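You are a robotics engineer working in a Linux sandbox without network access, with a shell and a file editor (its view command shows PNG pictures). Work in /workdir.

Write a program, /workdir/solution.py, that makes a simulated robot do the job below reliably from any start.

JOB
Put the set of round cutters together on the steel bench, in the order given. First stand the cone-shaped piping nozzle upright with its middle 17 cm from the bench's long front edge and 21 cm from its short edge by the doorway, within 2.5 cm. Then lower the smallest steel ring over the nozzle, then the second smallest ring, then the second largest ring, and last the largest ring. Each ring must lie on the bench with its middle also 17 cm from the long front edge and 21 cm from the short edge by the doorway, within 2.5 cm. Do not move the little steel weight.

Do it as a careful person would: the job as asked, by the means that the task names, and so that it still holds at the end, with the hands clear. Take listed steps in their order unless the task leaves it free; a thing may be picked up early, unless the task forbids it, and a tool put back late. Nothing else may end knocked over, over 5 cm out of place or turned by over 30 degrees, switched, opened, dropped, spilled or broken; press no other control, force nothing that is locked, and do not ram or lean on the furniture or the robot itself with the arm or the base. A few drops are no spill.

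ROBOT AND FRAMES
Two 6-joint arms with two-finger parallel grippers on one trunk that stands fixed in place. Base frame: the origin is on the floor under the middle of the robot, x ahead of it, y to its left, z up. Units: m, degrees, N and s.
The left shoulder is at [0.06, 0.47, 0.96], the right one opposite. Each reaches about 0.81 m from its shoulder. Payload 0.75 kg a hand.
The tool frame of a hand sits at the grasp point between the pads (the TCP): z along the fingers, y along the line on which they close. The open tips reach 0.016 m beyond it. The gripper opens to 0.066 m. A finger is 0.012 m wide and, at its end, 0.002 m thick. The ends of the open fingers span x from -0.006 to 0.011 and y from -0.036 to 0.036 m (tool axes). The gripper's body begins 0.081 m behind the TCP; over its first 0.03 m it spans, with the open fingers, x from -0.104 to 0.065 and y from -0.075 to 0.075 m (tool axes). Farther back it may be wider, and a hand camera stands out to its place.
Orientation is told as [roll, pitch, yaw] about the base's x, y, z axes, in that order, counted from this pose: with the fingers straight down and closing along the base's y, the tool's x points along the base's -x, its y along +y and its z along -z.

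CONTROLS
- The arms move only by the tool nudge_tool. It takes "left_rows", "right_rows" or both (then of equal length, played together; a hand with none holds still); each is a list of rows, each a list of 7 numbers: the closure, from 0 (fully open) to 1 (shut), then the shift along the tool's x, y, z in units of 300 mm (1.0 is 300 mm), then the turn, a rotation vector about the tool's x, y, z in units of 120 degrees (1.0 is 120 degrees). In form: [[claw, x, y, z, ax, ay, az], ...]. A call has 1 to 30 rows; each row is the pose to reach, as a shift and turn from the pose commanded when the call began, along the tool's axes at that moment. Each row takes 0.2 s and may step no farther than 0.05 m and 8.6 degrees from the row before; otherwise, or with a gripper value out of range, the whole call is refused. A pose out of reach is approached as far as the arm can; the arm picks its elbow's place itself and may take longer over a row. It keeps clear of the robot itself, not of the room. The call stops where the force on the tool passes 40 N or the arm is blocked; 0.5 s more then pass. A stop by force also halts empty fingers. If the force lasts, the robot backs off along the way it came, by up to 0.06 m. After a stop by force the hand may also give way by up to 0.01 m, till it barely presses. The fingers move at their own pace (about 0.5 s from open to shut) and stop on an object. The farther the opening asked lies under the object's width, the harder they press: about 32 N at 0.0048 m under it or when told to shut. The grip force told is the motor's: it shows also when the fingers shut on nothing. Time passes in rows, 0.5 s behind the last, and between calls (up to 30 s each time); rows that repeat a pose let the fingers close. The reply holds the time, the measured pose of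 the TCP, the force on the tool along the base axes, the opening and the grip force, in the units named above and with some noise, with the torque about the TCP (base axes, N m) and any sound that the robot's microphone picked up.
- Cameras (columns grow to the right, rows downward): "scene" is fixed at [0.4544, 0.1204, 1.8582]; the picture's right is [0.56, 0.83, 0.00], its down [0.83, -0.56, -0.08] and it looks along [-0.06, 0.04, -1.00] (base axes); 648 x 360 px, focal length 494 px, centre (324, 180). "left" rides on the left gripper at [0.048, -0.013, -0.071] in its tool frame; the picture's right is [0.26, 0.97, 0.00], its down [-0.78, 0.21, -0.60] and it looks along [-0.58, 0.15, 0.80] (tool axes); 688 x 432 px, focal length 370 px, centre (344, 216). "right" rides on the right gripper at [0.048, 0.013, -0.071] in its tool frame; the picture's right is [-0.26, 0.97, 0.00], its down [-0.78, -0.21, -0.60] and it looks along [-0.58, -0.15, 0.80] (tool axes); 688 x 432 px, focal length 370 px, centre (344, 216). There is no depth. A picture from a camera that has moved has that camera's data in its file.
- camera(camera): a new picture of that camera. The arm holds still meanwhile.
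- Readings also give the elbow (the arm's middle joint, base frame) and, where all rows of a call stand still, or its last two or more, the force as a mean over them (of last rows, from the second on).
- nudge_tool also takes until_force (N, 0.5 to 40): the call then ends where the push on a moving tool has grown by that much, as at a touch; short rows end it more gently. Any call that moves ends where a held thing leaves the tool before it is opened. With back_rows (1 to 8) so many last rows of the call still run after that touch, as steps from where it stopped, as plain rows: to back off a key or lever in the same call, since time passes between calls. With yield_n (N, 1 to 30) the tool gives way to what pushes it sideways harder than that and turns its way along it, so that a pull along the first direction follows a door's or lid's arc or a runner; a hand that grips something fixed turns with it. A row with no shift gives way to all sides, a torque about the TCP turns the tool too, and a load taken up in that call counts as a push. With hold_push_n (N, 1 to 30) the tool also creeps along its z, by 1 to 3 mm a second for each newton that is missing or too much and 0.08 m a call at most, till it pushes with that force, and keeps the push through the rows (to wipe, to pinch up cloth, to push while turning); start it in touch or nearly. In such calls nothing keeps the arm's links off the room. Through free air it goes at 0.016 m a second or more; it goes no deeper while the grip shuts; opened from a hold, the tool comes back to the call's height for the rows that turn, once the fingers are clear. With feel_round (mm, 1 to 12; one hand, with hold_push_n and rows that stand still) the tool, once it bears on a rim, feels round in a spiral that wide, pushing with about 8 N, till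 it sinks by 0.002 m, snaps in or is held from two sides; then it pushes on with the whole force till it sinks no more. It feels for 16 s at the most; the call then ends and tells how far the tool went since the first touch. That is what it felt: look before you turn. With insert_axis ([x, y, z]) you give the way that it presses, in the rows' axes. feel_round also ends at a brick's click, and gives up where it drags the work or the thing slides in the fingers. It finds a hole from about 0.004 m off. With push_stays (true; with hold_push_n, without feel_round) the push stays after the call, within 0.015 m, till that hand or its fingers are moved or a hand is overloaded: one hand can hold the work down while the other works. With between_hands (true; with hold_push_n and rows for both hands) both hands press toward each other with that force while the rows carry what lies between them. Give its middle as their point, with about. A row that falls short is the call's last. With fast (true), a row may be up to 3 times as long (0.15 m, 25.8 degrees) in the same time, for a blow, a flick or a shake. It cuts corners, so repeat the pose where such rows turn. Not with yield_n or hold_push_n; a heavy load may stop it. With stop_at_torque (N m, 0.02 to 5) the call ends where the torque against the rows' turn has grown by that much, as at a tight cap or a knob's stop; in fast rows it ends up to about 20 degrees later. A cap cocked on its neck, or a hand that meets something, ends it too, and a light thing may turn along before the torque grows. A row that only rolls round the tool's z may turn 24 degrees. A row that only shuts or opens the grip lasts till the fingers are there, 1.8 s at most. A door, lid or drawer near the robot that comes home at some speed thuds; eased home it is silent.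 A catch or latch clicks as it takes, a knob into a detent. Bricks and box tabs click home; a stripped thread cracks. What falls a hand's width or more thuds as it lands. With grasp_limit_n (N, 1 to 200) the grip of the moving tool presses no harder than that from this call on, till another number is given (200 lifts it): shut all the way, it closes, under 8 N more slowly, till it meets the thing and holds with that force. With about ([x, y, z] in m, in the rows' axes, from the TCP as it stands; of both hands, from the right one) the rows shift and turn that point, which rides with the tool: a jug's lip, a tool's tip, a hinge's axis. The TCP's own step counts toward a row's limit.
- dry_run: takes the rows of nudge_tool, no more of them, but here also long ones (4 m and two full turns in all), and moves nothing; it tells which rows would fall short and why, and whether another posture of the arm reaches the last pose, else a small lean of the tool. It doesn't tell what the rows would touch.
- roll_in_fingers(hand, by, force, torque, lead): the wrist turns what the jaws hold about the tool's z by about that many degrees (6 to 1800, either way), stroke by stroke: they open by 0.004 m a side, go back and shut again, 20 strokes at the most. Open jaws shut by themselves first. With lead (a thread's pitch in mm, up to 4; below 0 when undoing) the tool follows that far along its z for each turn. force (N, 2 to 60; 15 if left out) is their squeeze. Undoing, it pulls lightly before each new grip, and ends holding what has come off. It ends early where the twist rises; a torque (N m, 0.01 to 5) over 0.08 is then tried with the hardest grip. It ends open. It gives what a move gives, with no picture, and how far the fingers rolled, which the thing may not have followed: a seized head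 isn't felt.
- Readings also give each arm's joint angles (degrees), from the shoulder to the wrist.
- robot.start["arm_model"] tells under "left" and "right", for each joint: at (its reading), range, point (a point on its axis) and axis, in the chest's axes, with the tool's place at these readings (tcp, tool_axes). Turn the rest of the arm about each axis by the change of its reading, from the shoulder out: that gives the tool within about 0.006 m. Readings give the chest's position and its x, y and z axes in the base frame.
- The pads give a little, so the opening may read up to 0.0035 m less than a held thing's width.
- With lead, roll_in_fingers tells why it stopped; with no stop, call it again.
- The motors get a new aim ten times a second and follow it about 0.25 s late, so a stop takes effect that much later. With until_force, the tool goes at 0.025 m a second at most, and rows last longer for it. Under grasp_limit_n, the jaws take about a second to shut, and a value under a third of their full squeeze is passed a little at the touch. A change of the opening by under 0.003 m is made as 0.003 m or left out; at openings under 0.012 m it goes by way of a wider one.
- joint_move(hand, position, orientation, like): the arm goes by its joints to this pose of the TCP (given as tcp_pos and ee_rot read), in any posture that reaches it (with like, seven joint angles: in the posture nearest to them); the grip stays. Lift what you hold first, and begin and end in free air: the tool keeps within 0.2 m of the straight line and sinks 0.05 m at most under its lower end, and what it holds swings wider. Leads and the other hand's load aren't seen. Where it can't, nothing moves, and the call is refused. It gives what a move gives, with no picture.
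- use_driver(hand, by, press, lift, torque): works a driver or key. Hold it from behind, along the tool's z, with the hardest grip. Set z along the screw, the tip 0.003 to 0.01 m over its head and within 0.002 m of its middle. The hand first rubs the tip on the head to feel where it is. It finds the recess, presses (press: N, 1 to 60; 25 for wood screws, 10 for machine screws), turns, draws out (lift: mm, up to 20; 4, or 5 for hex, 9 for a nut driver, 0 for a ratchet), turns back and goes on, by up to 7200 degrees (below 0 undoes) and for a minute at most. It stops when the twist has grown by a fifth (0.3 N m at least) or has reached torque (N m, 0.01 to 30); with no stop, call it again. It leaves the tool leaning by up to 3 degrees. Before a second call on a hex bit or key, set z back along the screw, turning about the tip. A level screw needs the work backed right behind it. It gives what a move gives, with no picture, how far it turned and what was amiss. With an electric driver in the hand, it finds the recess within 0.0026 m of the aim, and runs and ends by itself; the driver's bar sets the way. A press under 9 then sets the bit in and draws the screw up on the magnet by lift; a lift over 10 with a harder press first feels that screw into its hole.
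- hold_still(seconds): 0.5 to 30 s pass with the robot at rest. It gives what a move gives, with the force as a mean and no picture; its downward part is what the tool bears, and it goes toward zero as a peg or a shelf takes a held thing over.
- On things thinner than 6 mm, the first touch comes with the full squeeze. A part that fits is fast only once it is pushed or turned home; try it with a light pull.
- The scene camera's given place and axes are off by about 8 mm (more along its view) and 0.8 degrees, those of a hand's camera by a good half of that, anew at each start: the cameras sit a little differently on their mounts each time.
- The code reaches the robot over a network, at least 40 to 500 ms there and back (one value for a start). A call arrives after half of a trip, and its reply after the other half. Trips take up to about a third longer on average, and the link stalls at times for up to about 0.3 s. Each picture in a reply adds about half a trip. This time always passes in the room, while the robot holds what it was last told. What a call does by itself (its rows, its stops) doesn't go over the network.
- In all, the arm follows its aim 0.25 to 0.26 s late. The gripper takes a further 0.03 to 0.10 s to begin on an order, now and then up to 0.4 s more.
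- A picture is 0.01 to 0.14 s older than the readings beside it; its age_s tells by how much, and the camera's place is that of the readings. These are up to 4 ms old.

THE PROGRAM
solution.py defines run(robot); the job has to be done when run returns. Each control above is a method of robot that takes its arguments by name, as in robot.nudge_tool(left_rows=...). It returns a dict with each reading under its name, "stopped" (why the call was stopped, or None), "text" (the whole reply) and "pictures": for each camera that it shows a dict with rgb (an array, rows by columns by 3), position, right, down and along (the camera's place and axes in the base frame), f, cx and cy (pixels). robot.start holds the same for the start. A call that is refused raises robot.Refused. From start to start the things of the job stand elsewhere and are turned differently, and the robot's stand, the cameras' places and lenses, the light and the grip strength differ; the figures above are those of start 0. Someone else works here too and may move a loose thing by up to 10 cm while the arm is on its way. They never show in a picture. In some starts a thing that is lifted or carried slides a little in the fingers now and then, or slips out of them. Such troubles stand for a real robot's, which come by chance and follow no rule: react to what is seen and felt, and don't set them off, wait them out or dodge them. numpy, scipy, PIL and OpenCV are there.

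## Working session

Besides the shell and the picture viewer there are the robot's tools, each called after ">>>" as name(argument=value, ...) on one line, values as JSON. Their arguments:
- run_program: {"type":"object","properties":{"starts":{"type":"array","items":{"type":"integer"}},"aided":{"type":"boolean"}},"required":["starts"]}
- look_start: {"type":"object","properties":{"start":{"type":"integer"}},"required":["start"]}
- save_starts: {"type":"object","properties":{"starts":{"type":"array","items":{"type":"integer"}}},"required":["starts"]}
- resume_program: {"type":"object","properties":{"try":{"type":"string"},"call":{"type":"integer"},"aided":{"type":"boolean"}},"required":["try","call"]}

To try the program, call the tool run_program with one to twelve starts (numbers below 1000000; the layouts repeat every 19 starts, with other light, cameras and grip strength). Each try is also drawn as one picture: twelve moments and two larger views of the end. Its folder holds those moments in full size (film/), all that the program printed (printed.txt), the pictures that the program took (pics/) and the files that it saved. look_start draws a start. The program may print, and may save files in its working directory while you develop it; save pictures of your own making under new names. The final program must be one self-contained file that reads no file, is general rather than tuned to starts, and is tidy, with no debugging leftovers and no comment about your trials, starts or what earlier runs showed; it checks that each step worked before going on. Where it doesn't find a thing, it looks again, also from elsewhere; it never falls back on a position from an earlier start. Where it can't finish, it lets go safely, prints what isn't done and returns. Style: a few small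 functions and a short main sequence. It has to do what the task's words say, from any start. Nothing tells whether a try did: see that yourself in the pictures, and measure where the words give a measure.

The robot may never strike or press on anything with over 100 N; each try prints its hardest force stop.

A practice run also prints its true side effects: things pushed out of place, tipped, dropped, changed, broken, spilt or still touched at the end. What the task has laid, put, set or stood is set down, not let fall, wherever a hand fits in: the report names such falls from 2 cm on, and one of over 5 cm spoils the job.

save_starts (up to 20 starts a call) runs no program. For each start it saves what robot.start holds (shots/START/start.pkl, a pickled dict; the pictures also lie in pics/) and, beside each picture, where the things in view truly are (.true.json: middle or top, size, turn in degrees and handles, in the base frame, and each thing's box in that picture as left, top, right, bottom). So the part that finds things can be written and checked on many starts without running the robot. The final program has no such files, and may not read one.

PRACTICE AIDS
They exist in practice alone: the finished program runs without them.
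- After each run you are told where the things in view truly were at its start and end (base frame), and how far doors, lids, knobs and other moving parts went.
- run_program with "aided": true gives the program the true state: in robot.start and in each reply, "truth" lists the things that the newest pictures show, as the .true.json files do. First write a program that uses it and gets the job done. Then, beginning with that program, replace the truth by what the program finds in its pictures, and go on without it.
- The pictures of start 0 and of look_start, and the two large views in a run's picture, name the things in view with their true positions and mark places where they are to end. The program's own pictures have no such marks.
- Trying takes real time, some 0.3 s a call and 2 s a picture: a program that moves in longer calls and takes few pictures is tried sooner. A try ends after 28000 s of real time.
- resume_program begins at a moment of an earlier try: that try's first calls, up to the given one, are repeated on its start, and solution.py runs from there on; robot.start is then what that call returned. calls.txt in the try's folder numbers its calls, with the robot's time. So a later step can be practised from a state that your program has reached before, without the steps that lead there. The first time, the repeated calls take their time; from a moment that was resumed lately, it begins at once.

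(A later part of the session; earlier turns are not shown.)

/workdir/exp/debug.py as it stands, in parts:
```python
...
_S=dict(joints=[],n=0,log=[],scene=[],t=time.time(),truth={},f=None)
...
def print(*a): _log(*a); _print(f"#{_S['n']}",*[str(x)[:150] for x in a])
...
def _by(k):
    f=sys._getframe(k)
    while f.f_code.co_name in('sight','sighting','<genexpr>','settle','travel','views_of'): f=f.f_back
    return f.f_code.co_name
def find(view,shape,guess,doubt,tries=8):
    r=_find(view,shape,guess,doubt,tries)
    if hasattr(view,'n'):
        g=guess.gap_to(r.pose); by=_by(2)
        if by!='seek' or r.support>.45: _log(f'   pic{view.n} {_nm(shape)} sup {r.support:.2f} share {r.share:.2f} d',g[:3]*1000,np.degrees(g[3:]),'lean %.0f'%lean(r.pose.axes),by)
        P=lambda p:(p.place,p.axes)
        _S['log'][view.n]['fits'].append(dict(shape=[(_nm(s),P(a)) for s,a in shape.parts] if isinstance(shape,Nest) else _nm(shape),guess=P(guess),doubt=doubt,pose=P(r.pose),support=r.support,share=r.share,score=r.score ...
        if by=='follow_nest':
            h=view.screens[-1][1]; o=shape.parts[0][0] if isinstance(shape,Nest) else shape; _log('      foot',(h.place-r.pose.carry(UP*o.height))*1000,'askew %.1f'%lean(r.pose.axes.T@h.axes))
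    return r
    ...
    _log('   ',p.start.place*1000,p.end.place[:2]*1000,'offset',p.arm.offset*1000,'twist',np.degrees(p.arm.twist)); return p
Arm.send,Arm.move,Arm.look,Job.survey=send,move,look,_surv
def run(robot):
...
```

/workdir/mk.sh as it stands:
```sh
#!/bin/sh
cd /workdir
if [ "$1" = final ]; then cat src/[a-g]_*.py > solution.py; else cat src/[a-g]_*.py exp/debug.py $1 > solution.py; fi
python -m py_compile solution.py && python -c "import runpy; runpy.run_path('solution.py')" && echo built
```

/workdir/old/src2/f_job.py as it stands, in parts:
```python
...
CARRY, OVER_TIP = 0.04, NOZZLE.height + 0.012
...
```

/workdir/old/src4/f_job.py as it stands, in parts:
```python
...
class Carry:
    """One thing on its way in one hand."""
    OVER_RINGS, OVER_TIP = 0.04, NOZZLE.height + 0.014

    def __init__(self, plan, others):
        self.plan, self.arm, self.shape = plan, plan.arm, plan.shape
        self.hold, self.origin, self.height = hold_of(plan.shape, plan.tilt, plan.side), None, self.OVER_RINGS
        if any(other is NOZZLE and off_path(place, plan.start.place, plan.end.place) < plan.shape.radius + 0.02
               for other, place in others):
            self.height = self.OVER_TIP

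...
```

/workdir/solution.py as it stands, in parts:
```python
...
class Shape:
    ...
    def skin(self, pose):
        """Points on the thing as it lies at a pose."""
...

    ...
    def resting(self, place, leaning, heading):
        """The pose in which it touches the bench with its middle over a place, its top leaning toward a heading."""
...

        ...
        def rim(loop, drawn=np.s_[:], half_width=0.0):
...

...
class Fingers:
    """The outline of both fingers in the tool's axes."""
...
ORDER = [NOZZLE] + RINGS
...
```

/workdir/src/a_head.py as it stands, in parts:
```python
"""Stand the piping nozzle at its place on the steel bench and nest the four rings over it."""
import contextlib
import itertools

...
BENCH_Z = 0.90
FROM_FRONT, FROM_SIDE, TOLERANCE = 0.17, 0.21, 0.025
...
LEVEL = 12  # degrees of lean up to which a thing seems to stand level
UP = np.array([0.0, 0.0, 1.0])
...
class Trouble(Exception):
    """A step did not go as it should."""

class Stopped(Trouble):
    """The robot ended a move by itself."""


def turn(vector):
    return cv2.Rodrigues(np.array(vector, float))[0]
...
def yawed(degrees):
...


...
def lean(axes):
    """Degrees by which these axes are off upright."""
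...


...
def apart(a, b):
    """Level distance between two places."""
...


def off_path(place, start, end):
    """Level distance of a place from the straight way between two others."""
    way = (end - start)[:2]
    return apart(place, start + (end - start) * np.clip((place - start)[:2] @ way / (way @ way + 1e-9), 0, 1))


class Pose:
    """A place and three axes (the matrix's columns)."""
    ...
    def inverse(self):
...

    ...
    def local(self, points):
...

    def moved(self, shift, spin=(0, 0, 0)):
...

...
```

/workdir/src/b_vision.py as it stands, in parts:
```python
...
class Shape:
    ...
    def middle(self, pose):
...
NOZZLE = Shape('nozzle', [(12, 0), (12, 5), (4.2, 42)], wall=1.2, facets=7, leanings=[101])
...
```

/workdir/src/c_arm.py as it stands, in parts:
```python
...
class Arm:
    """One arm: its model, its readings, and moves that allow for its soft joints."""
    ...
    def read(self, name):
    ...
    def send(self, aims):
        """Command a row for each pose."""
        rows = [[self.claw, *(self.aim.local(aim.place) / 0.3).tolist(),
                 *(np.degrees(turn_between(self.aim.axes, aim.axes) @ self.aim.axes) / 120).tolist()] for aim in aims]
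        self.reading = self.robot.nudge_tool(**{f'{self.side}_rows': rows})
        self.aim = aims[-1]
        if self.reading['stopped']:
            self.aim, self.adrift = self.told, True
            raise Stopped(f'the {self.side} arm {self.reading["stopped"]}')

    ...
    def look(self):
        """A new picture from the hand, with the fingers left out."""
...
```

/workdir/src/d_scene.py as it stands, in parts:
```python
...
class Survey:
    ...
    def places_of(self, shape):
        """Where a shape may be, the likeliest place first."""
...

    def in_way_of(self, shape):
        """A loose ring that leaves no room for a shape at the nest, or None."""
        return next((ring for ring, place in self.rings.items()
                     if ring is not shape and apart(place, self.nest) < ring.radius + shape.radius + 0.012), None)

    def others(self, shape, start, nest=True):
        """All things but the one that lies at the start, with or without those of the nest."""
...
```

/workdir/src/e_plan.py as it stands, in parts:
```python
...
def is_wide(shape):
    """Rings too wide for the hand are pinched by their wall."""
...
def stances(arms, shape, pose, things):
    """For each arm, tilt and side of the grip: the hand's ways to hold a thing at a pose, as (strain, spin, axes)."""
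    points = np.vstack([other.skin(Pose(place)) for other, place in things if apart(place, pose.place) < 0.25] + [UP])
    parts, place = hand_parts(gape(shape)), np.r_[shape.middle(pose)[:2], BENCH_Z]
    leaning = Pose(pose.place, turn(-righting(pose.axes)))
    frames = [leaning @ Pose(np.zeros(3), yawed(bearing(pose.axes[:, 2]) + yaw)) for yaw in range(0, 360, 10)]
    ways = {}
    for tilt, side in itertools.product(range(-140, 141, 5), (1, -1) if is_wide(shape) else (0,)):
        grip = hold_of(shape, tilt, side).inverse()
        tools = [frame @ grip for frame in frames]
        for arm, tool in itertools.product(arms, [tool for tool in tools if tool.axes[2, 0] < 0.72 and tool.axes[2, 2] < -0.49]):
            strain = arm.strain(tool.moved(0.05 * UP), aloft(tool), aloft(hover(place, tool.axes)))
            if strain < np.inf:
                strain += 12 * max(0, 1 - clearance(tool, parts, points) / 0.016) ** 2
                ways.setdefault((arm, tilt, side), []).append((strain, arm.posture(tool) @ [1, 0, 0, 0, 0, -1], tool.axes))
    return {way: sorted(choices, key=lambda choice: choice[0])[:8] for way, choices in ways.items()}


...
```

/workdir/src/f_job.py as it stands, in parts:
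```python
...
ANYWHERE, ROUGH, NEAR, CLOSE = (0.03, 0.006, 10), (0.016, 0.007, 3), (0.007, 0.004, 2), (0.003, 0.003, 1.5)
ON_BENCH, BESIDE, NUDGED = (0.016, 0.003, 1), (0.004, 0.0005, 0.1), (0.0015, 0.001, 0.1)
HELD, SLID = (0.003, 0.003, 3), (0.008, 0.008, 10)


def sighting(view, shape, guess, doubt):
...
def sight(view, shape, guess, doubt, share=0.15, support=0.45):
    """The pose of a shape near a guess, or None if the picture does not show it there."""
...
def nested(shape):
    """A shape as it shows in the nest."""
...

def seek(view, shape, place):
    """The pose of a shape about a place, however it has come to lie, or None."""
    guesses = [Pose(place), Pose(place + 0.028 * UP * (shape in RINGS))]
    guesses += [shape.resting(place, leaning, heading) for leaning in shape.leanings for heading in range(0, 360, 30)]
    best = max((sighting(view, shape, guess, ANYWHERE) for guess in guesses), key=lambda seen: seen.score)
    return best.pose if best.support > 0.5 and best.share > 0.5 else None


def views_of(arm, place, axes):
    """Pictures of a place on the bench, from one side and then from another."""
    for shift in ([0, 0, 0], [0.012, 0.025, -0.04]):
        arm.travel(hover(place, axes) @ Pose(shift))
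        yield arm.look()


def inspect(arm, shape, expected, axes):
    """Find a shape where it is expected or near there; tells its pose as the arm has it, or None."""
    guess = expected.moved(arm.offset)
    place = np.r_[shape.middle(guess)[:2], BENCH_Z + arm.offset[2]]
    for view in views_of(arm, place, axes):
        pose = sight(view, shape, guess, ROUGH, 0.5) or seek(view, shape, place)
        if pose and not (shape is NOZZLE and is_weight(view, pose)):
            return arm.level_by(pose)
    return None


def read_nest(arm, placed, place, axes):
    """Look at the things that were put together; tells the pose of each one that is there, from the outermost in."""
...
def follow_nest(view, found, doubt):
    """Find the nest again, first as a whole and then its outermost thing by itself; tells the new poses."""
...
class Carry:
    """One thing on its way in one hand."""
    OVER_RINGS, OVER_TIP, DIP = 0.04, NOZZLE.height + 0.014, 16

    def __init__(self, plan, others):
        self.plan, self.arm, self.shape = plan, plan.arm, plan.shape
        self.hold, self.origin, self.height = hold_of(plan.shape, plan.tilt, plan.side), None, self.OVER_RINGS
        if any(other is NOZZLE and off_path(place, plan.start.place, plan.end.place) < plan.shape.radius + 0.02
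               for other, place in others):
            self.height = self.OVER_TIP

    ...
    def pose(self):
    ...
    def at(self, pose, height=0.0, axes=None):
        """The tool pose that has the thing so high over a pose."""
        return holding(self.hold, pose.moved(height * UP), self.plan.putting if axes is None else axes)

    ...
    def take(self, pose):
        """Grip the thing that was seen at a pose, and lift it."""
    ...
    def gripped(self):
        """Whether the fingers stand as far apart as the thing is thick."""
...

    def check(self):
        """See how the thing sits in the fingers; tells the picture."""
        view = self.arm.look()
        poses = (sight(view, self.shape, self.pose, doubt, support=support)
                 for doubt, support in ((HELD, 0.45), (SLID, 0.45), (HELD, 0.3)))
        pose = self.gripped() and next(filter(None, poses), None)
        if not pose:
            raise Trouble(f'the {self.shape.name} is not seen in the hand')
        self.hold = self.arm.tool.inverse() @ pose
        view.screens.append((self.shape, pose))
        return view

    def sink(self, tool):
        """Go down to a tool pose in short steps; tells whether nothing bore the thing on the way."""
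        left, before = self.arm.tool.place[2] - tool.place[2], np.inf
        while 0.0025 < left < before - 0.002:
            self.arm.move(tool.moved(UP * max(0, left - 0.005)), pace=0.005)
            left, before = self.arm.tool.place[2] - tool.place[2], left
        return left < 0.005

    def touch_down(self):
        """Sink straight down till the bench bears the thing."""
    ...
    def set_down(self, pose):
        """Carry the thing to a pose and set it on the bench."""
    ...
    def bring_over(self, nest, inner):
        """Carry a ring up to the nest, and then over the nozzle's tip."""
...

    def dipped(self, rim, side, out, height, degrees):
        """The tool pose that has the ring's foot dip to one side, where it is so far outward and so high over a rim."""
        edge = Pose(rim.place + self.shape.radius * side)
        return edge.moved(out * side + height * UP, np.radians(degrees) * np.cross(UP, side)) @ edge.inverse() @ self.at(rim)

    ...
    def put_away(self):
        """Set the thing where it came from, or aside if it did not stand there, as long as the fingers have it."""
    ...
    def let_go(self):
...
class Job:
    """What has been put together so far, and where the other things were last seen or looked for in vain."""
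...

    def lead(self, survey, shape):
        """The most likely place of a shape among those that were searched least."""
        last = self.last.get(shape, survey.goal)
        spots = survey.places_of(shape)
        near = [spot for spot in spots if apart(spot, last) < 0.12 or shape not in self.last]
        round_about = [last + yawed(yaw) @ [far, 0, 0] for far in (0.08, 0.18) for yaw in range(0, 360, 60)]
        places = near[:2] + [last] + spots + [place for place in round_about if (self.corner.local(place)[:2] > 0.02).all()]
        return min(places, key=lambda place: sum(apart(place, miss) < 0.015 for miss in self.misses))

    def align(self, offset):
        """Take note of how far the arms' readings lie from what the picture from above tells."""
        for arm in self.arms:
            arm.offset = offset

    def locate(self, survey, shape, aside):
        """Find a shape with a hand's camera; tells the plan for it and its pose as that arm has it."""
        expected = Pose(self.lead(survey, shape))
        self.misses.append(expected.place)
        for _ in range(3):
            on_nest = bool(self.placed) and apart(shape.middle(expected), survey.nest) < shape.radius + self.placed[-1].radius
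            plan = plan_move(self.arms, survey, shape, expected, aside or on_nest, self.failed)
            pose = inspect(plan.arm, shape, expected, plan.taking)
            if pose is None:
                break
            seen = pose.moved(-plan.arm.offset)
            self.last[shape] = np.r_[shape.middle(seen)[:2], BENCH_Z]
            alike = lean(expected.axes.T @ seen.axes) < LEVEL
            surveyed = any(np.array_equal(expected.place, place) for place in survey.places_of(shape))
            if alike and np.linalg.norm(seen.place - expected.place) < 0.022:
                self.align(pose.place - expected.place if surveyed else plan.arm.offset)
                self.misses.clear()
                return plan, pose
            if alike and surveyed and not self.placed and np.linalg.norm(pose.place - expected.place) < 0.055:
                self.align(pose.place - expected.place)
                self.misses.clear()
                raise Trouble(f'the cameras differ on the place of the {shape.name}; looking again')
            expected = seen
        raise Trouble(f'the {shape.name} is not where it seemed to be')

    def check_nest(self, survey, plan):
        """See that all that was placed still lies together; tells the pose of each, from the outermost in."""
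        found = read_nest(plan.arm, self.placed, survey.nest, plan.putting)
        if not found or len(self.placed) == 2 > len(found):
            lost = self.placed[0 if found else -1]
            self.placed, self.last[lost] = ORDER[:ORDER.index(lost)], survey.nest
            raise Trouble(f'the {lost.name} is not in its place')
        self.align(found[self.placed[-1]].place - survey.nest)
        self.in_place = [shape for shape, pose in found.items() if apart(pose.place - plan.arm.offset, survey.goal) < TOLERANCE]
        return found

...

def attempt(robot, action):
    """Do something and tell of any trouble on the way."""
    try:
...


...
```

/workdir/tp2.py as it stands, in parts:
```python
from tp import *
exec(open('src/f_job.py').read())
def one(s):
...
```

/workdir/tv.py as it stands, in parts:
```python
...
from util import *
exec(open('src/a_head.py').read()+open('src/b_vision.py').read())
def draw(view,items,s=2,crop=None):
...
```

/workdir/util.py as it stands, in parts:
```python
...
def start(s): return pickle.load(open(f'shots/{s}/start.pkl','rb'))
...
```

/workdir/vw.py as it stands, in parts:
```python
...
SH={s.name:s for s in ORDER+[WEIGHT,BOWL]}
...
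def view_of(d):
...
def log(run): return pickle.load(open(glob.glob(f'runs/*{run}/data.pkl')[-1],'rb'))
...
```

```bash
cd /workdir && cat > tk2.py <<'E'
from vw import *
np.set_printoptions(precision=1,suppress=True)
for run in sys.argv[1:]:
    L=log(run); prev=None
    for i,d in enumerate(L):
        F=d['fits']; fn=[f for f in F if f['by']=='follow_nest']
        if not F or F[0]['by']!='check' or not fn or not d['truth']: continue
        shape=SH[F[0]['shape']]; before=Pose(*fn[0]['guess']); found={SH[n]:before@Pose(*p) for n,p in fn[0]['shape']}; inner=next(iter(found))
        if inner is NOZZLE: continue
        T={('r%d'%round(max(o['size'][:2])*1000)):o for o in d['truth'] if o['name']=='pastry ring'}
        a,b=T.get('r'+shape.name[:2]),T.get('r'+inner.name[:2])
        if not(a and b): continue
        true=(np.array(a['centre'])-b['centre'])*1000
        if true[2]>34: continue
        out=[]; g=Pose(*F[0]['guess'])
        v=view_of(d); v.screens=list(found.items())
        for D in (HELD,(.004,.004,10),(.006,.006,15)):
            s=sighting(v,shape,g,D)
            out.append('%s l%.0f %.2f/%.2f'%((shape.middle(s.pose)-shape.middle(g))*1000,lean(s.pose.axes),s.score,s.support))
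        print(run[-6:],i,shape.name[:2],'true',true,'tilt %.0f'%a['tilt'],'|',' | '.join(out),flush=True)
E
export OMP_NUM_THREADS=1 OPENBLAS_NUM_THREADS=1; (python tk2.py 019_start9 > /tmp/k1.txt &  python tk2.py 019_start2 > /tmp/k2.txt; wait); cat /tmp/k1.txt /tmp/k2.txt; python vw.py 019_start2 65r 65 67r 67
```

```text
start9 14 54 true [-1.  1. 16.] tilt 0 | [ 0.1 -0.1  0.3] l1 0.38/0.79 | [ 0.1 -0.1  0.3] l1 0.38/0.79 | [ 0.1 -0.1  0.3] l1 0.38/0.79
start9 16 54 true [-1.  2. 19.] tilt 0 | [-0.1  0.1 -0.2] l1 0.43/0.86 | [-0.1  0.1 -0.2] l1 0.43/0.85 | [-0.2  0.1 -0.2] l1 0.43/0.86
start9 18 54 true [ 0. -1. 16.] tilt 0 | [ 0.1 -0.  -0.1] l1 0.37/0.79 | [ 0.1 -0.  -0.1] l1 0.38/0.79 | [ 0.1 -0.  -0.1] l1 0.37/0.79
start9 24 54 true [ 2.  1. 14.] tilt 15 | [ 2.8  1.6 -7.6] l5 0.14/0.54 | [-0.4 -0.5 -2.1] l15 0.34/0.75 | [-0.4 -0.3 -2.1] l15 0.33/0.73
start9 26 54 true [ 3.  2. 16.] tilt 17 | [-0.2 -0.6 -0.5] l17 0.38/0.79 | [-0.2 -0.6 -0.4] l17 0.39/0.79 | [-0.2 -0.6 -0.5] l17 0.39/0.79
start9 28 54 true [ 3.  2. 15.] tilt 15 | [-0.1 -0.3 -1.7] l15 0.39/0.81 | [-0.  -0.2 -1.8] l16 0.37/0.79 | [-0.1 -0.2 -1.8] l16 0.37/0.78
start9 30 54 true [ 3.  2. 18.] tilt 15 | [-0.2  0.5 -0.1] l15 0.37/0.78 | [-0.2  0.5 -0.1] l15 0.38/0.78 | [-0.1  0.2 -1.5] l16 0.39/0.80
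start9 32 54 true [ 2.  2. 14.] tilt 15 | [ 0.1  0.1 -0.3] l15 0.33/0.74 | [ 0.1 -0.1 -1.7] l16 0.34/0.74 | [ 0.1 -0.1 -1.8] l16 0.34/0.74
start9 34 54 true [ 3.  2. 16.] tilt 16 | [-0.2  0.1 -0.2] l16 0.35/0.75 | [-0.2 -0.  -1.7] l16 0.36/0.78 | [-0.2  0.1 -0.3] l16 0.35/0.75
start9 36 54 true [ 2.  3. 19.] tilt 15 | [-0.1 -0.  -0.6] l15 0.37/0.78 | [ 0.  -0.3 -1.9] l16 0.38/0.78 | [-0.1 -0.  -0.6] l15 0.37/0.78
start9 43 54 true [ 0. -1. 15.] tilt 0 | [ 0.3 -0.1 -0.9] l0 0.38/0.81 | [ 0.3 -0.1 -0.9] l1 0.39/0.81 | [ 0.3 -0.1 -0.9] l0 0.39/0.81
start9 45 54 true [-2. -1. 17.] tilt 7 | [ 0.7 -0.6 -0. ] l7 0.25/0.66 | [ 0.7 -0.6  0. ] l7 0.28/0.67 | [ 0.7 -0.6  0.1] l7 0.28/0.67
start9 47 54 true [ 2.  0. 14.] tilt 12 | [0.2 0.6 0.5] l2 0.27/0.66 | [-0.3  0.1  0.2] l12 0.34/0.76 | [-0.8  0.4  0.1] l17 0.31/0.82
start9 49 54 true [ 2. -1. 18.] tilt 3 | [ 0.5  0.2 -1.3] l3 0.38/0.78 | [ 0.5  0.2 -1.3] l3 0.38/0.78 | [ 0.5  0.2 -1.4] l3 0.38/0.78
start9 51 54 true [ 1.  2. 14.] tilt 2 | [ 0.1 -0.1 -2.1] l2 0.45/0.86 | [ 0.1 -0.1 -2.1] l2 0.45/0.86 | [ 0.1 -0.1 -2.1] l2 0.45/0.86
start9 53 54 true [ 3. -2. 28.] tilt 8 | [-0.5  0.   1.2] l7 0.42/0.76 | [-0.5 -0.   3.3] l7 0.43/0.77 | [-0.5 -0.   3.3] l7 0.43/0.77
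start9 55 54 true [ 1. -2. 16.] tilt 6 | [-0.1  0.1 -0.6] l10 0.36/0.80 | [-0.1  0.1 -0.6] l10 0.37/0.80 | [-0.1  0.1 -0.6] l10 0.37/0.80
start9 57 54 true [ 2.  1. 16.] tilt 6 | [-0.   0.2 -1.2] l8 0.35/0.79 | [-0.   0.2 -1.1] l9 0.37/0.79 | [-0.2  0.1 -1. ] l10 0.37/0.82
start9 58 54 true [-1. -2. 16.] tilt 2 | [0.8 0.3 1.6] l2 0.30/0.71 | [1.  0.7 1.5] l6 0.29/0.72 | [0.8 0.3 1.6] l2 0.30/0.71
start9 64 64 true [-1.  1. 15.] tilt 0 | [0.4 0.  0.3] l1 0.23/0.79 | [-0.   0.2  1.5] l2 0.24/0.81 | [0.4 0.  0.3] l1 0.23/0.79
start9 66 64 true [-1.  1. 15.] tilt 1 | [ 2.9  3.1 -0.8] l2 0.19/0.68 | [ 2.4  3.3 -1.7] l4 0.20/0.67 | [ 1.  -0.1  2.3] l11 0.19/0.74
start9 68 64 true [ 0.  0. 10.] tilt 3 | [ 0.6 -0.1  0.2] l2 0.22/0.76 | [ 0.6 -0.1  0.1] l2 0.22/0.78 | [ 0.6 -0.1  0.2] l2 0.21/0.75
start9 70 64 true [ 3. -2. 22.] tilt 15 | [ 4.6  3.5 -5.8] l2 0.07/0.50 | [ 2.4 -1.4 -6.4] l1 0.08/0.49 | [  2.4   4.1 -10.1] l5 0.09/0.52
start9 72 64 true [ 8. -2. 22.] tilt 24 | [ 4.6  1.1 -4.9] l3 0.10/0.53 | [ 4.  -0.1 -6.1] l10 0.15/0.62 | [  6.8   0.4 -10.6] l4 0.13/0.57
start9 79 64 true [-1.  0. 13.] tilt 1 | [-0.5 -0.1 -0.1] l2 0.20/0.69 | [-0.5 -0.1 -0. ] l2 0.21/0.71 | [-0.5 -0.1 -0.1] l2 0.21/0.71
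start9 81 64 true [-2.  2. 15.] tilt 12 | [-0.5 -1.3 -0.1] l5 0.17/0.67 | [-0.3 -1.8 -1.3] l8 0.21/0.76 | [-0.9 -2.4 -1.6] l8 0.23/0.76
start9 83 64 true [-2.  1. 14.] tilt 6 | [-1.3  3.9  0.6] l5 0.23/0.77 | [-4.4  2.  -5.1] l9 0.18/0.74 | [-0.1  4.2  2.4] l6 0.22/0.74
start9 85 64 true [ 2.  3. 26.] tilt 10 | [-4.2  1.2  3.5] l7 0.21/0.75 | [-0.3  2.   0.2] l3 0.10/0.52 | [ -2.8   5.  -11. ] l24 0.14/0.60
start9 102 74 true [-1.  1. 12.] tilt 0 | [ 0.   0.2 -0.8] l1 0.20/0.78 | [ 2.1  1.  -3.7] l7 0.18/0.75 | [ 0.2  0.2 -1.1] l1 0.17/0.74
start9 104 74 true [ 1.  2. 15.] tilt 9 | [ 2.2  0.4 -1.7] l3 0.20/0.79 | [ 0.  -0.6 -3. ] l8 0.19/0.77 | [-0.8 -0.9 -1.5] l9 0.15/0.70
start9 106 74 true [-1.  2. 13.] tilt 4 | [-1.5  0.  -0.9] l4 0.18/0.77 | [-1.2 -0.1 -0.7] l8 0.18/0.76 | [-1.3 -0.1 -0.8] l7 0.17/0.74
start9 108 74 true [ 6.  0. 23.] tilt 19 | [2.4 2.1 0.2] l4 0.16/0.72 | [ 2.7  1.7 -3.3] l15 0.18/0.81 | [ 3.3  2.1 -2.9] l9 0.14/0.70
start9 110 74 true [ 9.  5. 20.] tilt 29 | [ 1.8 -0.3 -2.6] l28 0.17/0.82 | [ 1.3 -0.4 -1.5] l29 0.21/0.87 | [ 0.8 -0.4 -0.8] l26 0.17/0.79
start9 112 74 true [19. 11. 24.] tilt 48 | [ 1.  -0.2  0.9] l29 0.03/0.38 | [5.1 0.8 0.7] l56 0.07/0.55 | [ -2.4  -0.3 -11.1] l67 0.05/0.50
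start9 118 74 true [-1.  1. 28.] tilt 2 | [-0.2 -0.4 -0.1] l3 0.24/0.81 | [-0.2 -0.4 -0.1] l3 0.24/0.81 | [-0.2 -0.4 -0.1] l3 0.24/0.81
start2 15 54 true [-1.  0. 16.] tilt 1 | [-0.1 -0.1 -0.7] l1 0.37/0.79 | [-0.1 -0.1 -0.7] l1 0.38/0.79 | [-0.1 -0.1 -0.7] l1 0.38/0.79
start2 17 54 true [ 0.  1. 18.] tilt 1 | [-0.  -0.5 -0.8] l0 0.39/0.80 | [-0.  -0.5 -0.8] l0 0.39/0.80 | [-0.  -0.5 -0.8] l0 0.39/0.80
start2 19 54 true [ 1.  2. 15.] tilt 9 | [ 0.1 -0.1  0.1] l9 0.40/0.83 | [-0.4 -0.4  0.1] l14 0.39/0.81 | [-0.9 -0.2  0.4] l18 0.36/0.78
start2 21 54 true [ 2. -5. 30.] tilt 1 | [ 0.1 -0.1 -0.6] l1 0.41/0.77 | [-0.1 -0.2  0.2] l1 0.46/0.81 | [-0.2 -0.2  0.2] l1 0.47/0.81
start2 23 54 true [ 1.  1. 16.] tilt 1 | [-0.1 -0.  -0.2] l1 0.39/0.83 | [-0.1 -0.  -0.2] l1 0.39/0.83 | [-0.1 -0.  -0.2] l1 0.39/0.83
start2 25 54 true [ 1.  0. 24.] tilt 2 | [-0.   0.5 -0.6] l2 0.42/0.81 | [-0.   0.5 -0.6] l2 0.42/0.81 | [-0.   0.5 -0.6] l2 0.42/0.80
start2 27 54 true [ 0.  2. 17.] tilt 4 | [-0.4 -0.1 -0.7] l3 0.41/0.87 | [-0.4 -0.1 -0.7] l3 0.41/0.87 | [-0.4 -0.1 -0.8] l3 0.41/0.87
start2 29 54 true [ 1.  1. 17.] tilt 5 | [-0.3 -0.  -0.9] l4 0.40/0.82 | [-0.4 -0.  -1. ] l4 0.41/0.82 | [-0.4 -0.  -0.9] l4 0.41/0.82
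start2 35 64 true [-1.  1. 14.] tilt 1 | [-0.  -0.2 -0.1] l3 0.28/0.83 | [-0.  -0.2 -0.1] l3 0.27/0.82 | [-0.  -0.2 -0.1] l3 0.27/0.83
start2 37 64 true [-2.  1. 16.] tilt 1 | [-0.4 -0.  -0.6] l1 0.29/0.83 | [-0.4 -0.  -0.6] l1 0.29/0.83 | [-0.4 -0.  -0.6] l1 0.29/0.82
start2 39 64 true [ 2.  1. 31.] tilt 2 | [ 0.1 -0.2  0.2] l3 0.34/0.80 | [ 0.1 -0.2  0.2] l3 0.34/0.80 | [ 0.1 -0.2  0.2] l3 0.34/0.80
start2 41 64 true [ 0. -3. 31.] tilt 2 | [-0.4  0.  -0.1] l3 0.35/0.80 | [-0.4  0.  -0.1] l3 0.34/0.80 | [-0.4  0.1 -0.1] l3 0.34/0.80
start2 43 64 true [-1.  2. 19.] tilt 3 | [0.7 0.1 0.1] l3 0.32/0.87 | [0.7 0.1 0.1] l3 0.32/0.87 | [0.7 0.1 0.1] l3 0.32/0.87
start2 45 64 true [ 0. -1. 28.] tilt 3 | [ 0.3  0.  -0.4] l4 0.29/0.77 | [ 0.2  0.  -0.4] l4 0.29/0.77 | [ 0.3  0.  -0.5] l4 0.29/0.77
start2 47 64 true [-1.  2. 19.] tilt 2 | [-0.2 -0.4 -0.4] l1 0.29/0.81 | [-0.2 -0.4 -0.4] l1 0.30/0.82 | [-0.2 -0.4 -0.4] l1 0.29/0.82
start2 49 64 true [ 0.  1. 17.] tilt 2 | [-0.1 -0.4 -0.3] l2 0.28/0.83 | [-0.  -0.4 -0.4] l2 0.27/0.81 | [-0.  -0.4 -0.4] l2 0.27/0.81
start2 55 74 true [ 1.  0. 15.] tilt 1 | [ 0.3  0.6 -0.5] l2 0.14/0.68 | [ 0.4  0.7 -0.6] l2 0.14/0.67 | [ 0.4  0.7 -0.6] l2 0.16/0.74
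start2 57 74 true [-1. -3. 30.] tilt 1 | [ 0.  -0.1  0.7] l2 0.25/0.76 | [ 0.  -0.1  0.7] l2 0.25/0.76 | [ 0.1 -0.1  0.6] l2 0.25/0.76
start2 59 74 true [ 0.  0. 12.] tilt 2 | [ 0.5 -0.1  0.3] l1 0.15/0.69 | [ 0.2  0.1 -0. ] l3 0.15/0.69 | [ 0.1  0.2 -0.5] l4 0.16/0.72
start2 61 74 true [ 2. -2. 30.] tilt 1 | [ 0.5 -0.9  1.8] l1 0.28/0.79 | [ 0.5 -0.9  1.8] l1 0.29/0.81 | [ 0.5 -0.9  1.8] l1 0.28/0.80
start2 63 74 true [ 0.  1. 14.] tilt 0 | [ 0.6 -0.1  0.8] l3 0.16/0.71 | [ 0.2 -0.1  0.1] l3 0.18/0.78 | [ 0.6 -0.1  1.1] l2 0.16/0.71
start2 65 74 true [ 1.  0. 12.] tilt 1 | [-2.2 -5.7 -3.9] l2 0.12/0.70 | [ -5.3  -1.3 -12.9] l15 0.14/0.71 | [-10.3  -4.5 -17.3] l16 0.10/0.67
start2 67 74 true [-1.  1. 12.] tilt 1 | [-0.1  0.7 -2.1] l2 0.15/0.69 | [ 0.1  0.6 -1.4] l2 0.14/0.65 | [-6.7 -1.7 -9.7] l20 0.16/0.64
start2 69 74 true [-1.  2.  9.] tilt 1 | [-0.   0.3 -0.6] l1 0.18/0.71 | [-0.   0.4 -1. ] l1 0.17/0.69 | [-0.   0.3 -0.7] l1 0.18/0.70
start2 70 74 true [ 0.  2. 11.] tilt 9 | [-4.7  3.2 -8. ] l1 0.12/0.60 | [-4.7  2.5 -6.4] l14 0.19/0.71 | [ -7.5   1.8 -10.4] l19 0.19/0.67
```

View /workdir/pics/a.png

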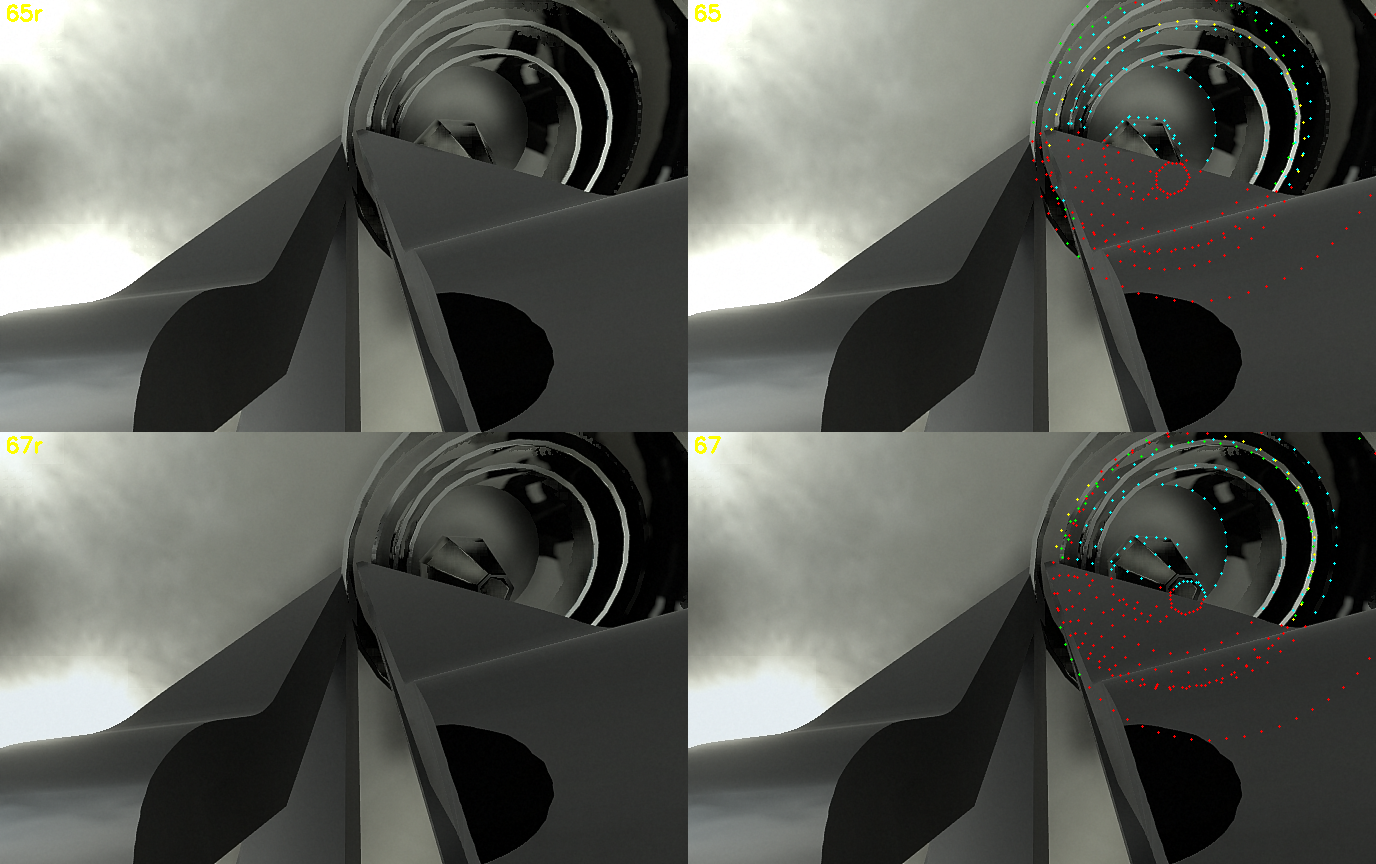

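```bash
cd /workdir && cat > tk2.py <<'E'
from vw import *
np.set_printoptions(precision=1,suppress=True)
for run in sys.argv[1:]:
    L=log(run); n=0
    for i,d in enumerate(L):
        F=d['fits']; fn=[f for f in F if f['by']=='follow_nest']
        if not F or F[0]['by']!='check': continue
        shape=SH[F[0]['shape']]; g=Pose(*F[0]['guess']); v=view_of(d); over=99
        if fn:
            before=Pose(*fn[0]['guess']); found={SH[n]:before@Pose(*p) for n,p in fn[0]['shape']}; inner=next(iter(found)); v.screens=list(found.items())
            over=(g.place-found[inner].place)[2]*1000-inner.height*1000
        S=[sighting(v,shape,g,D) for D in (HELD,(.005,.005,10))]; n+=1
        dd=np.linalg.norm(shape.middle(S[0].pose)-shape.middle(S[1].pose))
        if S[1].score>S[0].score+.02 and dd>.0007 or S[0].support<.55:
            print(run[-7:],i,shape.name[:2],'over %.0f'%over,' | '.join('%s l%.0f %.2f/%.2f'%((shape.middle(s.pose)-shape.middle(g))*1000,lean(s.pose.axes),s.score,s.support) for s in S),flush=True)
    print(run,n)
E
export OMP_NUM_THREADS=1 OPENBLAS_NUM_THREADS=1; (python tk2.py 018_start5 018_start6 017_start0 017_start9 > /tmp/k1.txt &  python tk2.py 018_start2 018_start14 017_start10 > /tmp/k2.txt; wait); cat /tmp/k1.txt /tmp/k2.txt; grep -n -A45 "def lower_over" runs/018_start2/solution.py | head -50
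```

```text
018_start5 33
_start6 19 64 over 99 [-3.4  1.2 -0.3] l1 0.12/0.48 | [-3.4  1.2 -0.3] l1 0.13/0.48
018_start6 17
017_start0 16
_start9 24 64 over 7 [ 1.1  0.8 -1.7] l2 0.25/0.73 | [ 0.4  0.2 -1.2] l2 0.29/0.81
_start9 26 64 over -12 [ 0.1 -0.3  0.8] l3 0.20/0.71 | [-0.2 -0.1  1.7] l3 0.22/0.75
_start9 33 74 over -12 [0. 0. 0.] l0 -0.00/0.00 | [ 3.2  2.  -9.7] l30 0.08/0.62
017_start9 17
_start2 18 54 over 8 [-0.3 -0.2 -0.4] l1 0.43/0.76 | [-1.1 -0.6  0.4] l3 0.47/0.80
018_start2 28
start14 33 74 over 99 [-3.4 -1.2  0.2] l2 0.10/0.48 | [-3.5 -1.4  0.3] l2 0.10/0.48
018_start14 22
start10 12 54 over 99 [ 0.1  0.  -0.3] l1 0.20/0.52 | [ 0.1  0.  -0.3] l1 0.20/0.52
start10 32 64 over 30 [ 0.  -0.  -0.3] l0 0.28/0.71 | [-0.9 -0.3 -0.6] l2 0.31/0.75
start10 38 74 over 99 [-3.1  2.7 -0.6] l1 0.05/0.38 | [-3.2  3.2 -0.5] l2 0.06/0.39
017_start10 26
1034:    def lower_over(self, found):
1035-        """Lower a ring round the things that were found in the nest, looking through it."""
1036-        inner = next(iter(found))
1037-        play = self.shape.radius - inner.radius
1038-        self.bring_over(found[inner], inner)
1039-        for count in range(10):
1040-            found = follow_nest(self.check(), found, CLOSE if count else NEAR)
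1041-            rim = found[inner] @ Pose(inner.height * UP)
1042-            aside, over = apart(self.pose.place, rim.place), (self.pose.place - rim.place)[2]
1043-            askew = lean(rim.axes.T @ self.pose.axes)
1044-            if askew > 13:
1045-                raise Trouble(f'the {self.shape.name} has turned in the fingers')
1046-            if over < -0.005 and aside < play and askew < 7:
1047-                break
1048-            if not (aside < 0.7 * play and over < 3 * play and self.sink(self.at(rim, -0.012))):
1049-                self.arm.move(self.at(rim, self.OVER_TIP - inner.height), pace=0.015)
1050-                self.sink(self.at(rim, 0.008))
1051-        else:
1052-            raise Trouble(f'the {self.shape.name} does not go over the {inner.name}')
1053-        self.sink(self.at(rim, 0.011 - inner.height))
1054-        if not is_wide(self.shape):
1055-            self.touch_down()
1056-
1057-    def put_away(self):
1058-        """Set the thing where it came from, or aside if it did not stand there, as long as the fingers have it."""
1059-        if self.origin and self.gripped():
1060-            pose, axes = (self.origin, self.plan.taking) if self.plan.nests else (self.plan.end.moved(self.arm.offset), None)
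1061-            self.arm.move(self.arm.tool.moved(UP * max(0, self.OVER_TIP + pose.place[2] - self.pose.place[2])),
1062-                          self.at(pose, self.OVER_TIP, axes), self.at(pose, 0.02, axes), pace=0.015)
1063-            self.touch_down()
1064-
1065-    def let_go(self):
1066-        self.arm.grip(max(self.arm.opening, 0.014 if is_wide(self.shape) else gape(self.shape)))
1067-        self.arm.move(self.arm.tool @ Pose([0, 0, -0.05]), pace=0.015)
1068-        self.arm.grip(Arm.SPAN)
1069-
1070-
1071-# ---------------------------------------------------------------- the job
1072-
1073-class Job:
1074-    """What has been put together so far, and where the other things were last seen or looked for in vain."""
1075-
1076-    def __init__(self, robot):
1077-        self.robot, self.corner, self.plan = robot, None, None
1078-        self.placed, self.in_place, self.failed = [], [], []
1079-        self.arms = [Arm(robot, side) for side in ('left', 'right')]
```

```bash
cd /workdir && mkdir -p old/src5 && cp src/*.py old/src5/ && python - <<'E'
import re
p='src/f_job.py'; s=open(p).read()
def rep(a,b):
    global s
    assert s.count(a)==1,(s.count(a),a); s=s.replace(a,b)
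def between(a,b,new):
    global s
    i=s.index(a); j=s.index(b,i); s=s[:i]+new+s[j:]
rep("HELD, SLID = (0.003, 0.003, 3), (0.008, 0.008, 10)\n","HELD, SLID, HOME, DROPPED = (0.003, 0.003, 3), (0.005, 0.005, 10), (0.006, 0.0015, 0.7), (0.02, 0.003, 7)\n")
between("def seek(view","def views_of",'''def ways_to_lie(shape, place):
    return [Pose(place)] + [shape.resting(place, leaning, heading) for leaning in shape.leanings for heading in range(0, 360, 30)]


def likeliest(shape, sightings, floor):
    """The pose of the best sighting that does not reach below a floor, or None."""
    possible = [seen for seen in sightings if seen.score > 0.25 and shape.skin(seen.pose)[:, 2].min() > floor]
    return max(possible, key=lambda seen: seen.score).pose if possible else None


def seek(view, shape, place):
    """The pose of a shape about a place, however it has come to lie, or None."""
    return likeliest(shape, [sighting(view, shape, guess, ANYWHERE) for guess in ways_to_lie(shape, place)], place[2] - 0.014)


def seek_at_nest(view, ring, place):
    """The pose of a ring that lies round the nest, on it or beside it, or None."""
    home = sighting(view, nested(ring), Pose(place), HOME)
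    guesses = ways_to_lie(ring, place) + [Pose(place + ring.height * UP)] if home.support < 0.75 else []
    return likeliest(ring, [home] + [sighting(view, ring, guess, DROPPED) for guess in guesses], place[2] - 0.005)


''')
rep("OVER_RINGS, OVER_TIP, DIP = 0.04, NOZZLE.height + 0.014, 16","OVER_RINGS, OVER_TIP = 0.04, NOZZLE.height + 0.014")
rep("self.plan, self.arm, self.shape = plan, plan.arm, plan.shape","self.plan, self.arm, self.shape, self.axes = plan, plan.arm, plan.shape, plan.putting")
rep("self.plan.putting if axes is None else axes)","self.axes if axes is None else axes)")
between("    def check(self):","    def sink(self",'''    def check(self):
        """See how the thing sits in the fingers; tells the picture."""
        view = self.arm.look()
        held, slid = (sighting(view, self.shape, self.pose, doubt) for doubt in (HELD, SLID))
        seen = slid if slid.score > held.score + 0.025 else held
        if seen.support < 0.3 or not self.gripped():
            raise Trouble(f'the {self.shape.name} is not seen in the hand')
        self.hold = self.arm.tool.inverse() @ seen.pose
        view.screens.append((self.shape, seen.pose))
        return view

''')
between("    def dipped(self","    def put_away",'''    def look_through(self, found, doubt):
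        """See the ring and, through it, the things of the nest; tells their poses."""
        found = follow_nest(self.check(), found, doubt)
        if lean(next(iter(found.values())).axes.T @ self.pose.axes) > LEVEL:
            raise Trouble(f'the {self.shape.name} has turned in the fingers')
        return found

    def thread(self, rim, found):
        """Sink a ring past a rim, a pinched one till the fingertips are just above that; tells whether it went, and level."""
        tool = self.at(rim, -0.02)
        if is_wide(self.shape):
            tool = tool.moved(UP * (rim.place[2] + 0.002 - tool.carry(Fingers.BLADE)[:, 2].min()))
        if not self.sink(tool):
            return False
        view = self.arm.look()
        view.screens += found.items()
        return lean((sight(view, self.shape, self.pose, SLID, support=0.65) or rim).axes) < LEVEL

    def lower_over(self, found):
        """Lower a ring round the things of the nest; where it catches, lift it and come down a little turned and aside."""
        inner = next(iter(found))
        self.bring_over(found[inner], inner)
        for count in range(7):
            found = self.look_through(found, NEAR)
            self.sink(self.at(found[inner], inner.height + 0.008))
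            found = self.look_through(found, CLOSE)
            if self.thread(found[inner].moved(yawed(144 * count) @ [0.002 * (count > 1), 0, inner.height]), found):
                return None if is_wide(self.shape) else self.touch_down()
            self.axes = yawed((12, -12, 0)[count % 3]) @ self.plan.putting
            self.arm.move(self.at(found[inner], self.OVER_TIP), pace=0.015)
        raise Trouble(f'the {self.shape.name} does not go over the {inner.name}')

''')
rep("self.robot, self.corner, self.plan = robot, None, None","self.robot, self.corner, self.viewpoint = robot, None, None")
between("    def lead(self","    def align(self",'''    def lead(self, survey, shape):
        """The most likely pose of a shape among those that were searched least."""
        last = self.last.get(shape, Pose(survey.goal))
        spots = [Pose(place) for place in survey.places_of(shape)]
        near = [spot for spot in spots if apart(spot.place, last.place) < 0.12 or shape not in self.last]
        round_about = [Pose(below(last.place) + yawed(yaw) @ [far, 0, 0]) for far in (0.08, 0.18) for yaw in range(0, 360, 60)]
        poses = near[:2 * (lean(last.axes) < LEVEL)] + [last] + near + spots
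        poses += [pose for pose in round_about if (self.corner.local(pose.place)[:2] > 0.02).all()]
        return min(poses, key=lambda pose: sum(apart(pose.place, miss) < 0.015 for miss in self.misses))

''')
rep("expected = Pose(self.lead(survey, shape))","expected = self.lead(survey, shape)")
rep("""            seen = pose.moved(-plan.arm.offset)
            self.last[shape] = np.r_[shape.middle(seen)[:2], BENCH_Z]
""","""            seen = self.last[shape] = pose.moved(-plan.arm.offset)
""")
between("    def check_nest(self","def attempt(",'''    def check_nest(self, survey):
        """See that all that was placed still lies together; tells the pose of each, from the outermost in."""
        arm, axes = self.viewpoint
        found = read_nest(arm, self.placed, survey.nest, axes)
        if not found or len(self.placed) == 2 > len(found):
            lost = self.placed[0 if found else -1]
            self.placed, self.last[lost] = ORDER[:ORDER.index(lost)], Pose(survey.nest)
            raise Trouble(f'the {lost.name} is not in its place')
        self.align(found[self.placed[-1]].place - survey.nest)
        self.in_place = [shape for shape, pose in found.items() if apart(pose.place - arm.offset, survey.goal) < TOLERANCE]
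        return found

    def confirm(self, survey, ring):
        """See how a ring lies that was let go at the nest, and count it as placed if it lies round that."""
        arm, axes = self.viewpoint
        place = survey.nest + arm.offset
        pose = next(filter(None, (seek_at_nest(view, ring, place) for view in views_of(arm, place, axes))), None)
        if pose:
            self.last[ring] = pose.moved(-arm.offset)
            self.placed += [ring] * survey.is_home(self.last[ring])

    def move(self, survey, plan, pose):
        """Take a thing that was seen at a pose to where the plan has it end."""
        shape, found = plan.shape, None
        if plan.nests and self.placed:
            self.viewpoint = plan.arm, plan.putting
            found = self.check_nest(survey)
        carry = Carry(plan, survey.others(shape, plan.start.place, not plan.nests))
        try:
            carry.take(pose)
            if found:
                carry.lower_over(found)
            else:
                carry.set_down(plan.end.moved(plan.arm.offset))
                self.placed += [shape] * plan.nests
        except Trouble:
            self.failed.append(plan)
            carry.put_away()
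            raise
        finally:
            if carry.origin:
                self.last[shape] = Pose(below(shape.middle(carry.pose) - plan.arm.offset))
            carry.let_go()
            if found and apart(self.last[shape].place, survey.nest) < 0.06:
                self.confirm(survey, shape)

    def step(self):
        """Look at the bench and do the next thing that is to do."""
        survey = self.survey()
        if self.placed == [NOZZLE] and apart(survey.nest, survey.goal) > self.slack:
            self.placed, self.slack = [], self.slack + 0.002
        elif self.placed == ORDER:
            self.check_nest(survey)
        else:
            due = ORDER[len(self.placed)]
            shape = survey.in_way_of(due) or due
            plan, pose = self.locate(survey, shape, shape is not due)
            if shape is due and self.viewpoint and survey.is_home(pose.moved(-plan.arm.offset)):
                self.placed.append(shape)
            else:
                self.move(survey, plan, pose)


''')
rep("    place = np.r_[shape.middle(guess)[:2], BENCH_Z + arm.offset[2]]","    place = below(shape.middle(guess)) + arm.offset[2] * UP")
open(p,'w').write(s)

p='src/d_scene.py'; s=open(p).read()
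rep('''    def in_way_of(self''','''    def is_home(self, pose):
        """Whether a ring at this pose lies flat on the bench round the things that were put together."""
        return bool(self.placed and np.linalg.norm(pose.place - self.nest) < 0.02 and lean(pose.axes) < LEVEL)

    def in_way_of(self''')
open(p,'w').write(s)
p='src/e_plan.py'; s=open(p).read()
rep("np.r_[shape.middle(pose)[:2], BENCH_Z]","below(shape.middle(pose))")
open(p,'w').write(s)
p='src/a_head.py'; s=open(p).read()
rep("import contextlib\n","")
rep('''def off_path(''','''def below(place):
    """The spot on the bench under a place."""
    return np.r_[place[:2], BENCH_Z]


def off_path(''')
rep('''class Stopped(Trouble):
    """The robot ended a move by itself."""


''','')
open(p,'w').write(s)
p='src/c_arm.py'; s=open(p).read()
rep("raise Stopped(","raise Trouble(")
open(p,'w').write(s)

p='exp/debug.py'; s=open(p).read()
rep("'sight','sighting','<genexpr>','settle'","'sight','sighting','<genexpr>','<listcomp>','settle'")
rep("if by!='seek' or r.support>.45","if by[:4]!='seek' or r.score>.25")
rep("""'askew %.1f'%lean(r.pose.axes.T@h.axes))""","""'askew %.1f'%lean(r.pose.axes.T@h.axes),_err(view.screens[-1][0],h,o,r.pose))""")
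rep("def find(view,shape,guess,doubt,tries=8):","""def _key(o): return 'r%d'%round(max(o['size'][:2])*1000) if o['name']=='pastry ring' else o['name']
def _err(a,pa,b,pb):
    T={_key(o):o for o in _S.get('last') or []}; A,B=T.get('r'+a.name[:2]),T.get('r'+b.name[:2])
    if not(A and B): return ''
    t=(np.array(A['centre'])-B['centre'])*1000
    return 'TRUE %s ERR %s tilt %.0f'%(t-[0,0,30],(a.middle(pa)-b.middle(pb))*1000-t,A['tilt'])
def find(view,shape,guess,doubt,tries=8):""")
rep("Arm.send,Arm.move,Arm.look,Job.survey=send,move,look,_surv","""_thread=Carry.thread
def thread(self,rim,found):
    r=_thread(self,rim,found); print('THREAD',self.shape.name[:2],r,(self.pose.place-rim.place)*1000); return r
Carry.thread=thread
Arm.send,Arm.move,Arm.look,Job.survey=send,move,look,_surv""")
open(p,'w').write(s)
E
./mk.sh; grep -n "Stopped\|contextlib" solution.py
```

```text
built
```

```bash
cd /workdir && sed -i 's/if shape is due and self.viewpoint and survey.is_home/if shape is due and survey.is_home/' src/f_job.py && ./mk.sh
```

```text
built
```

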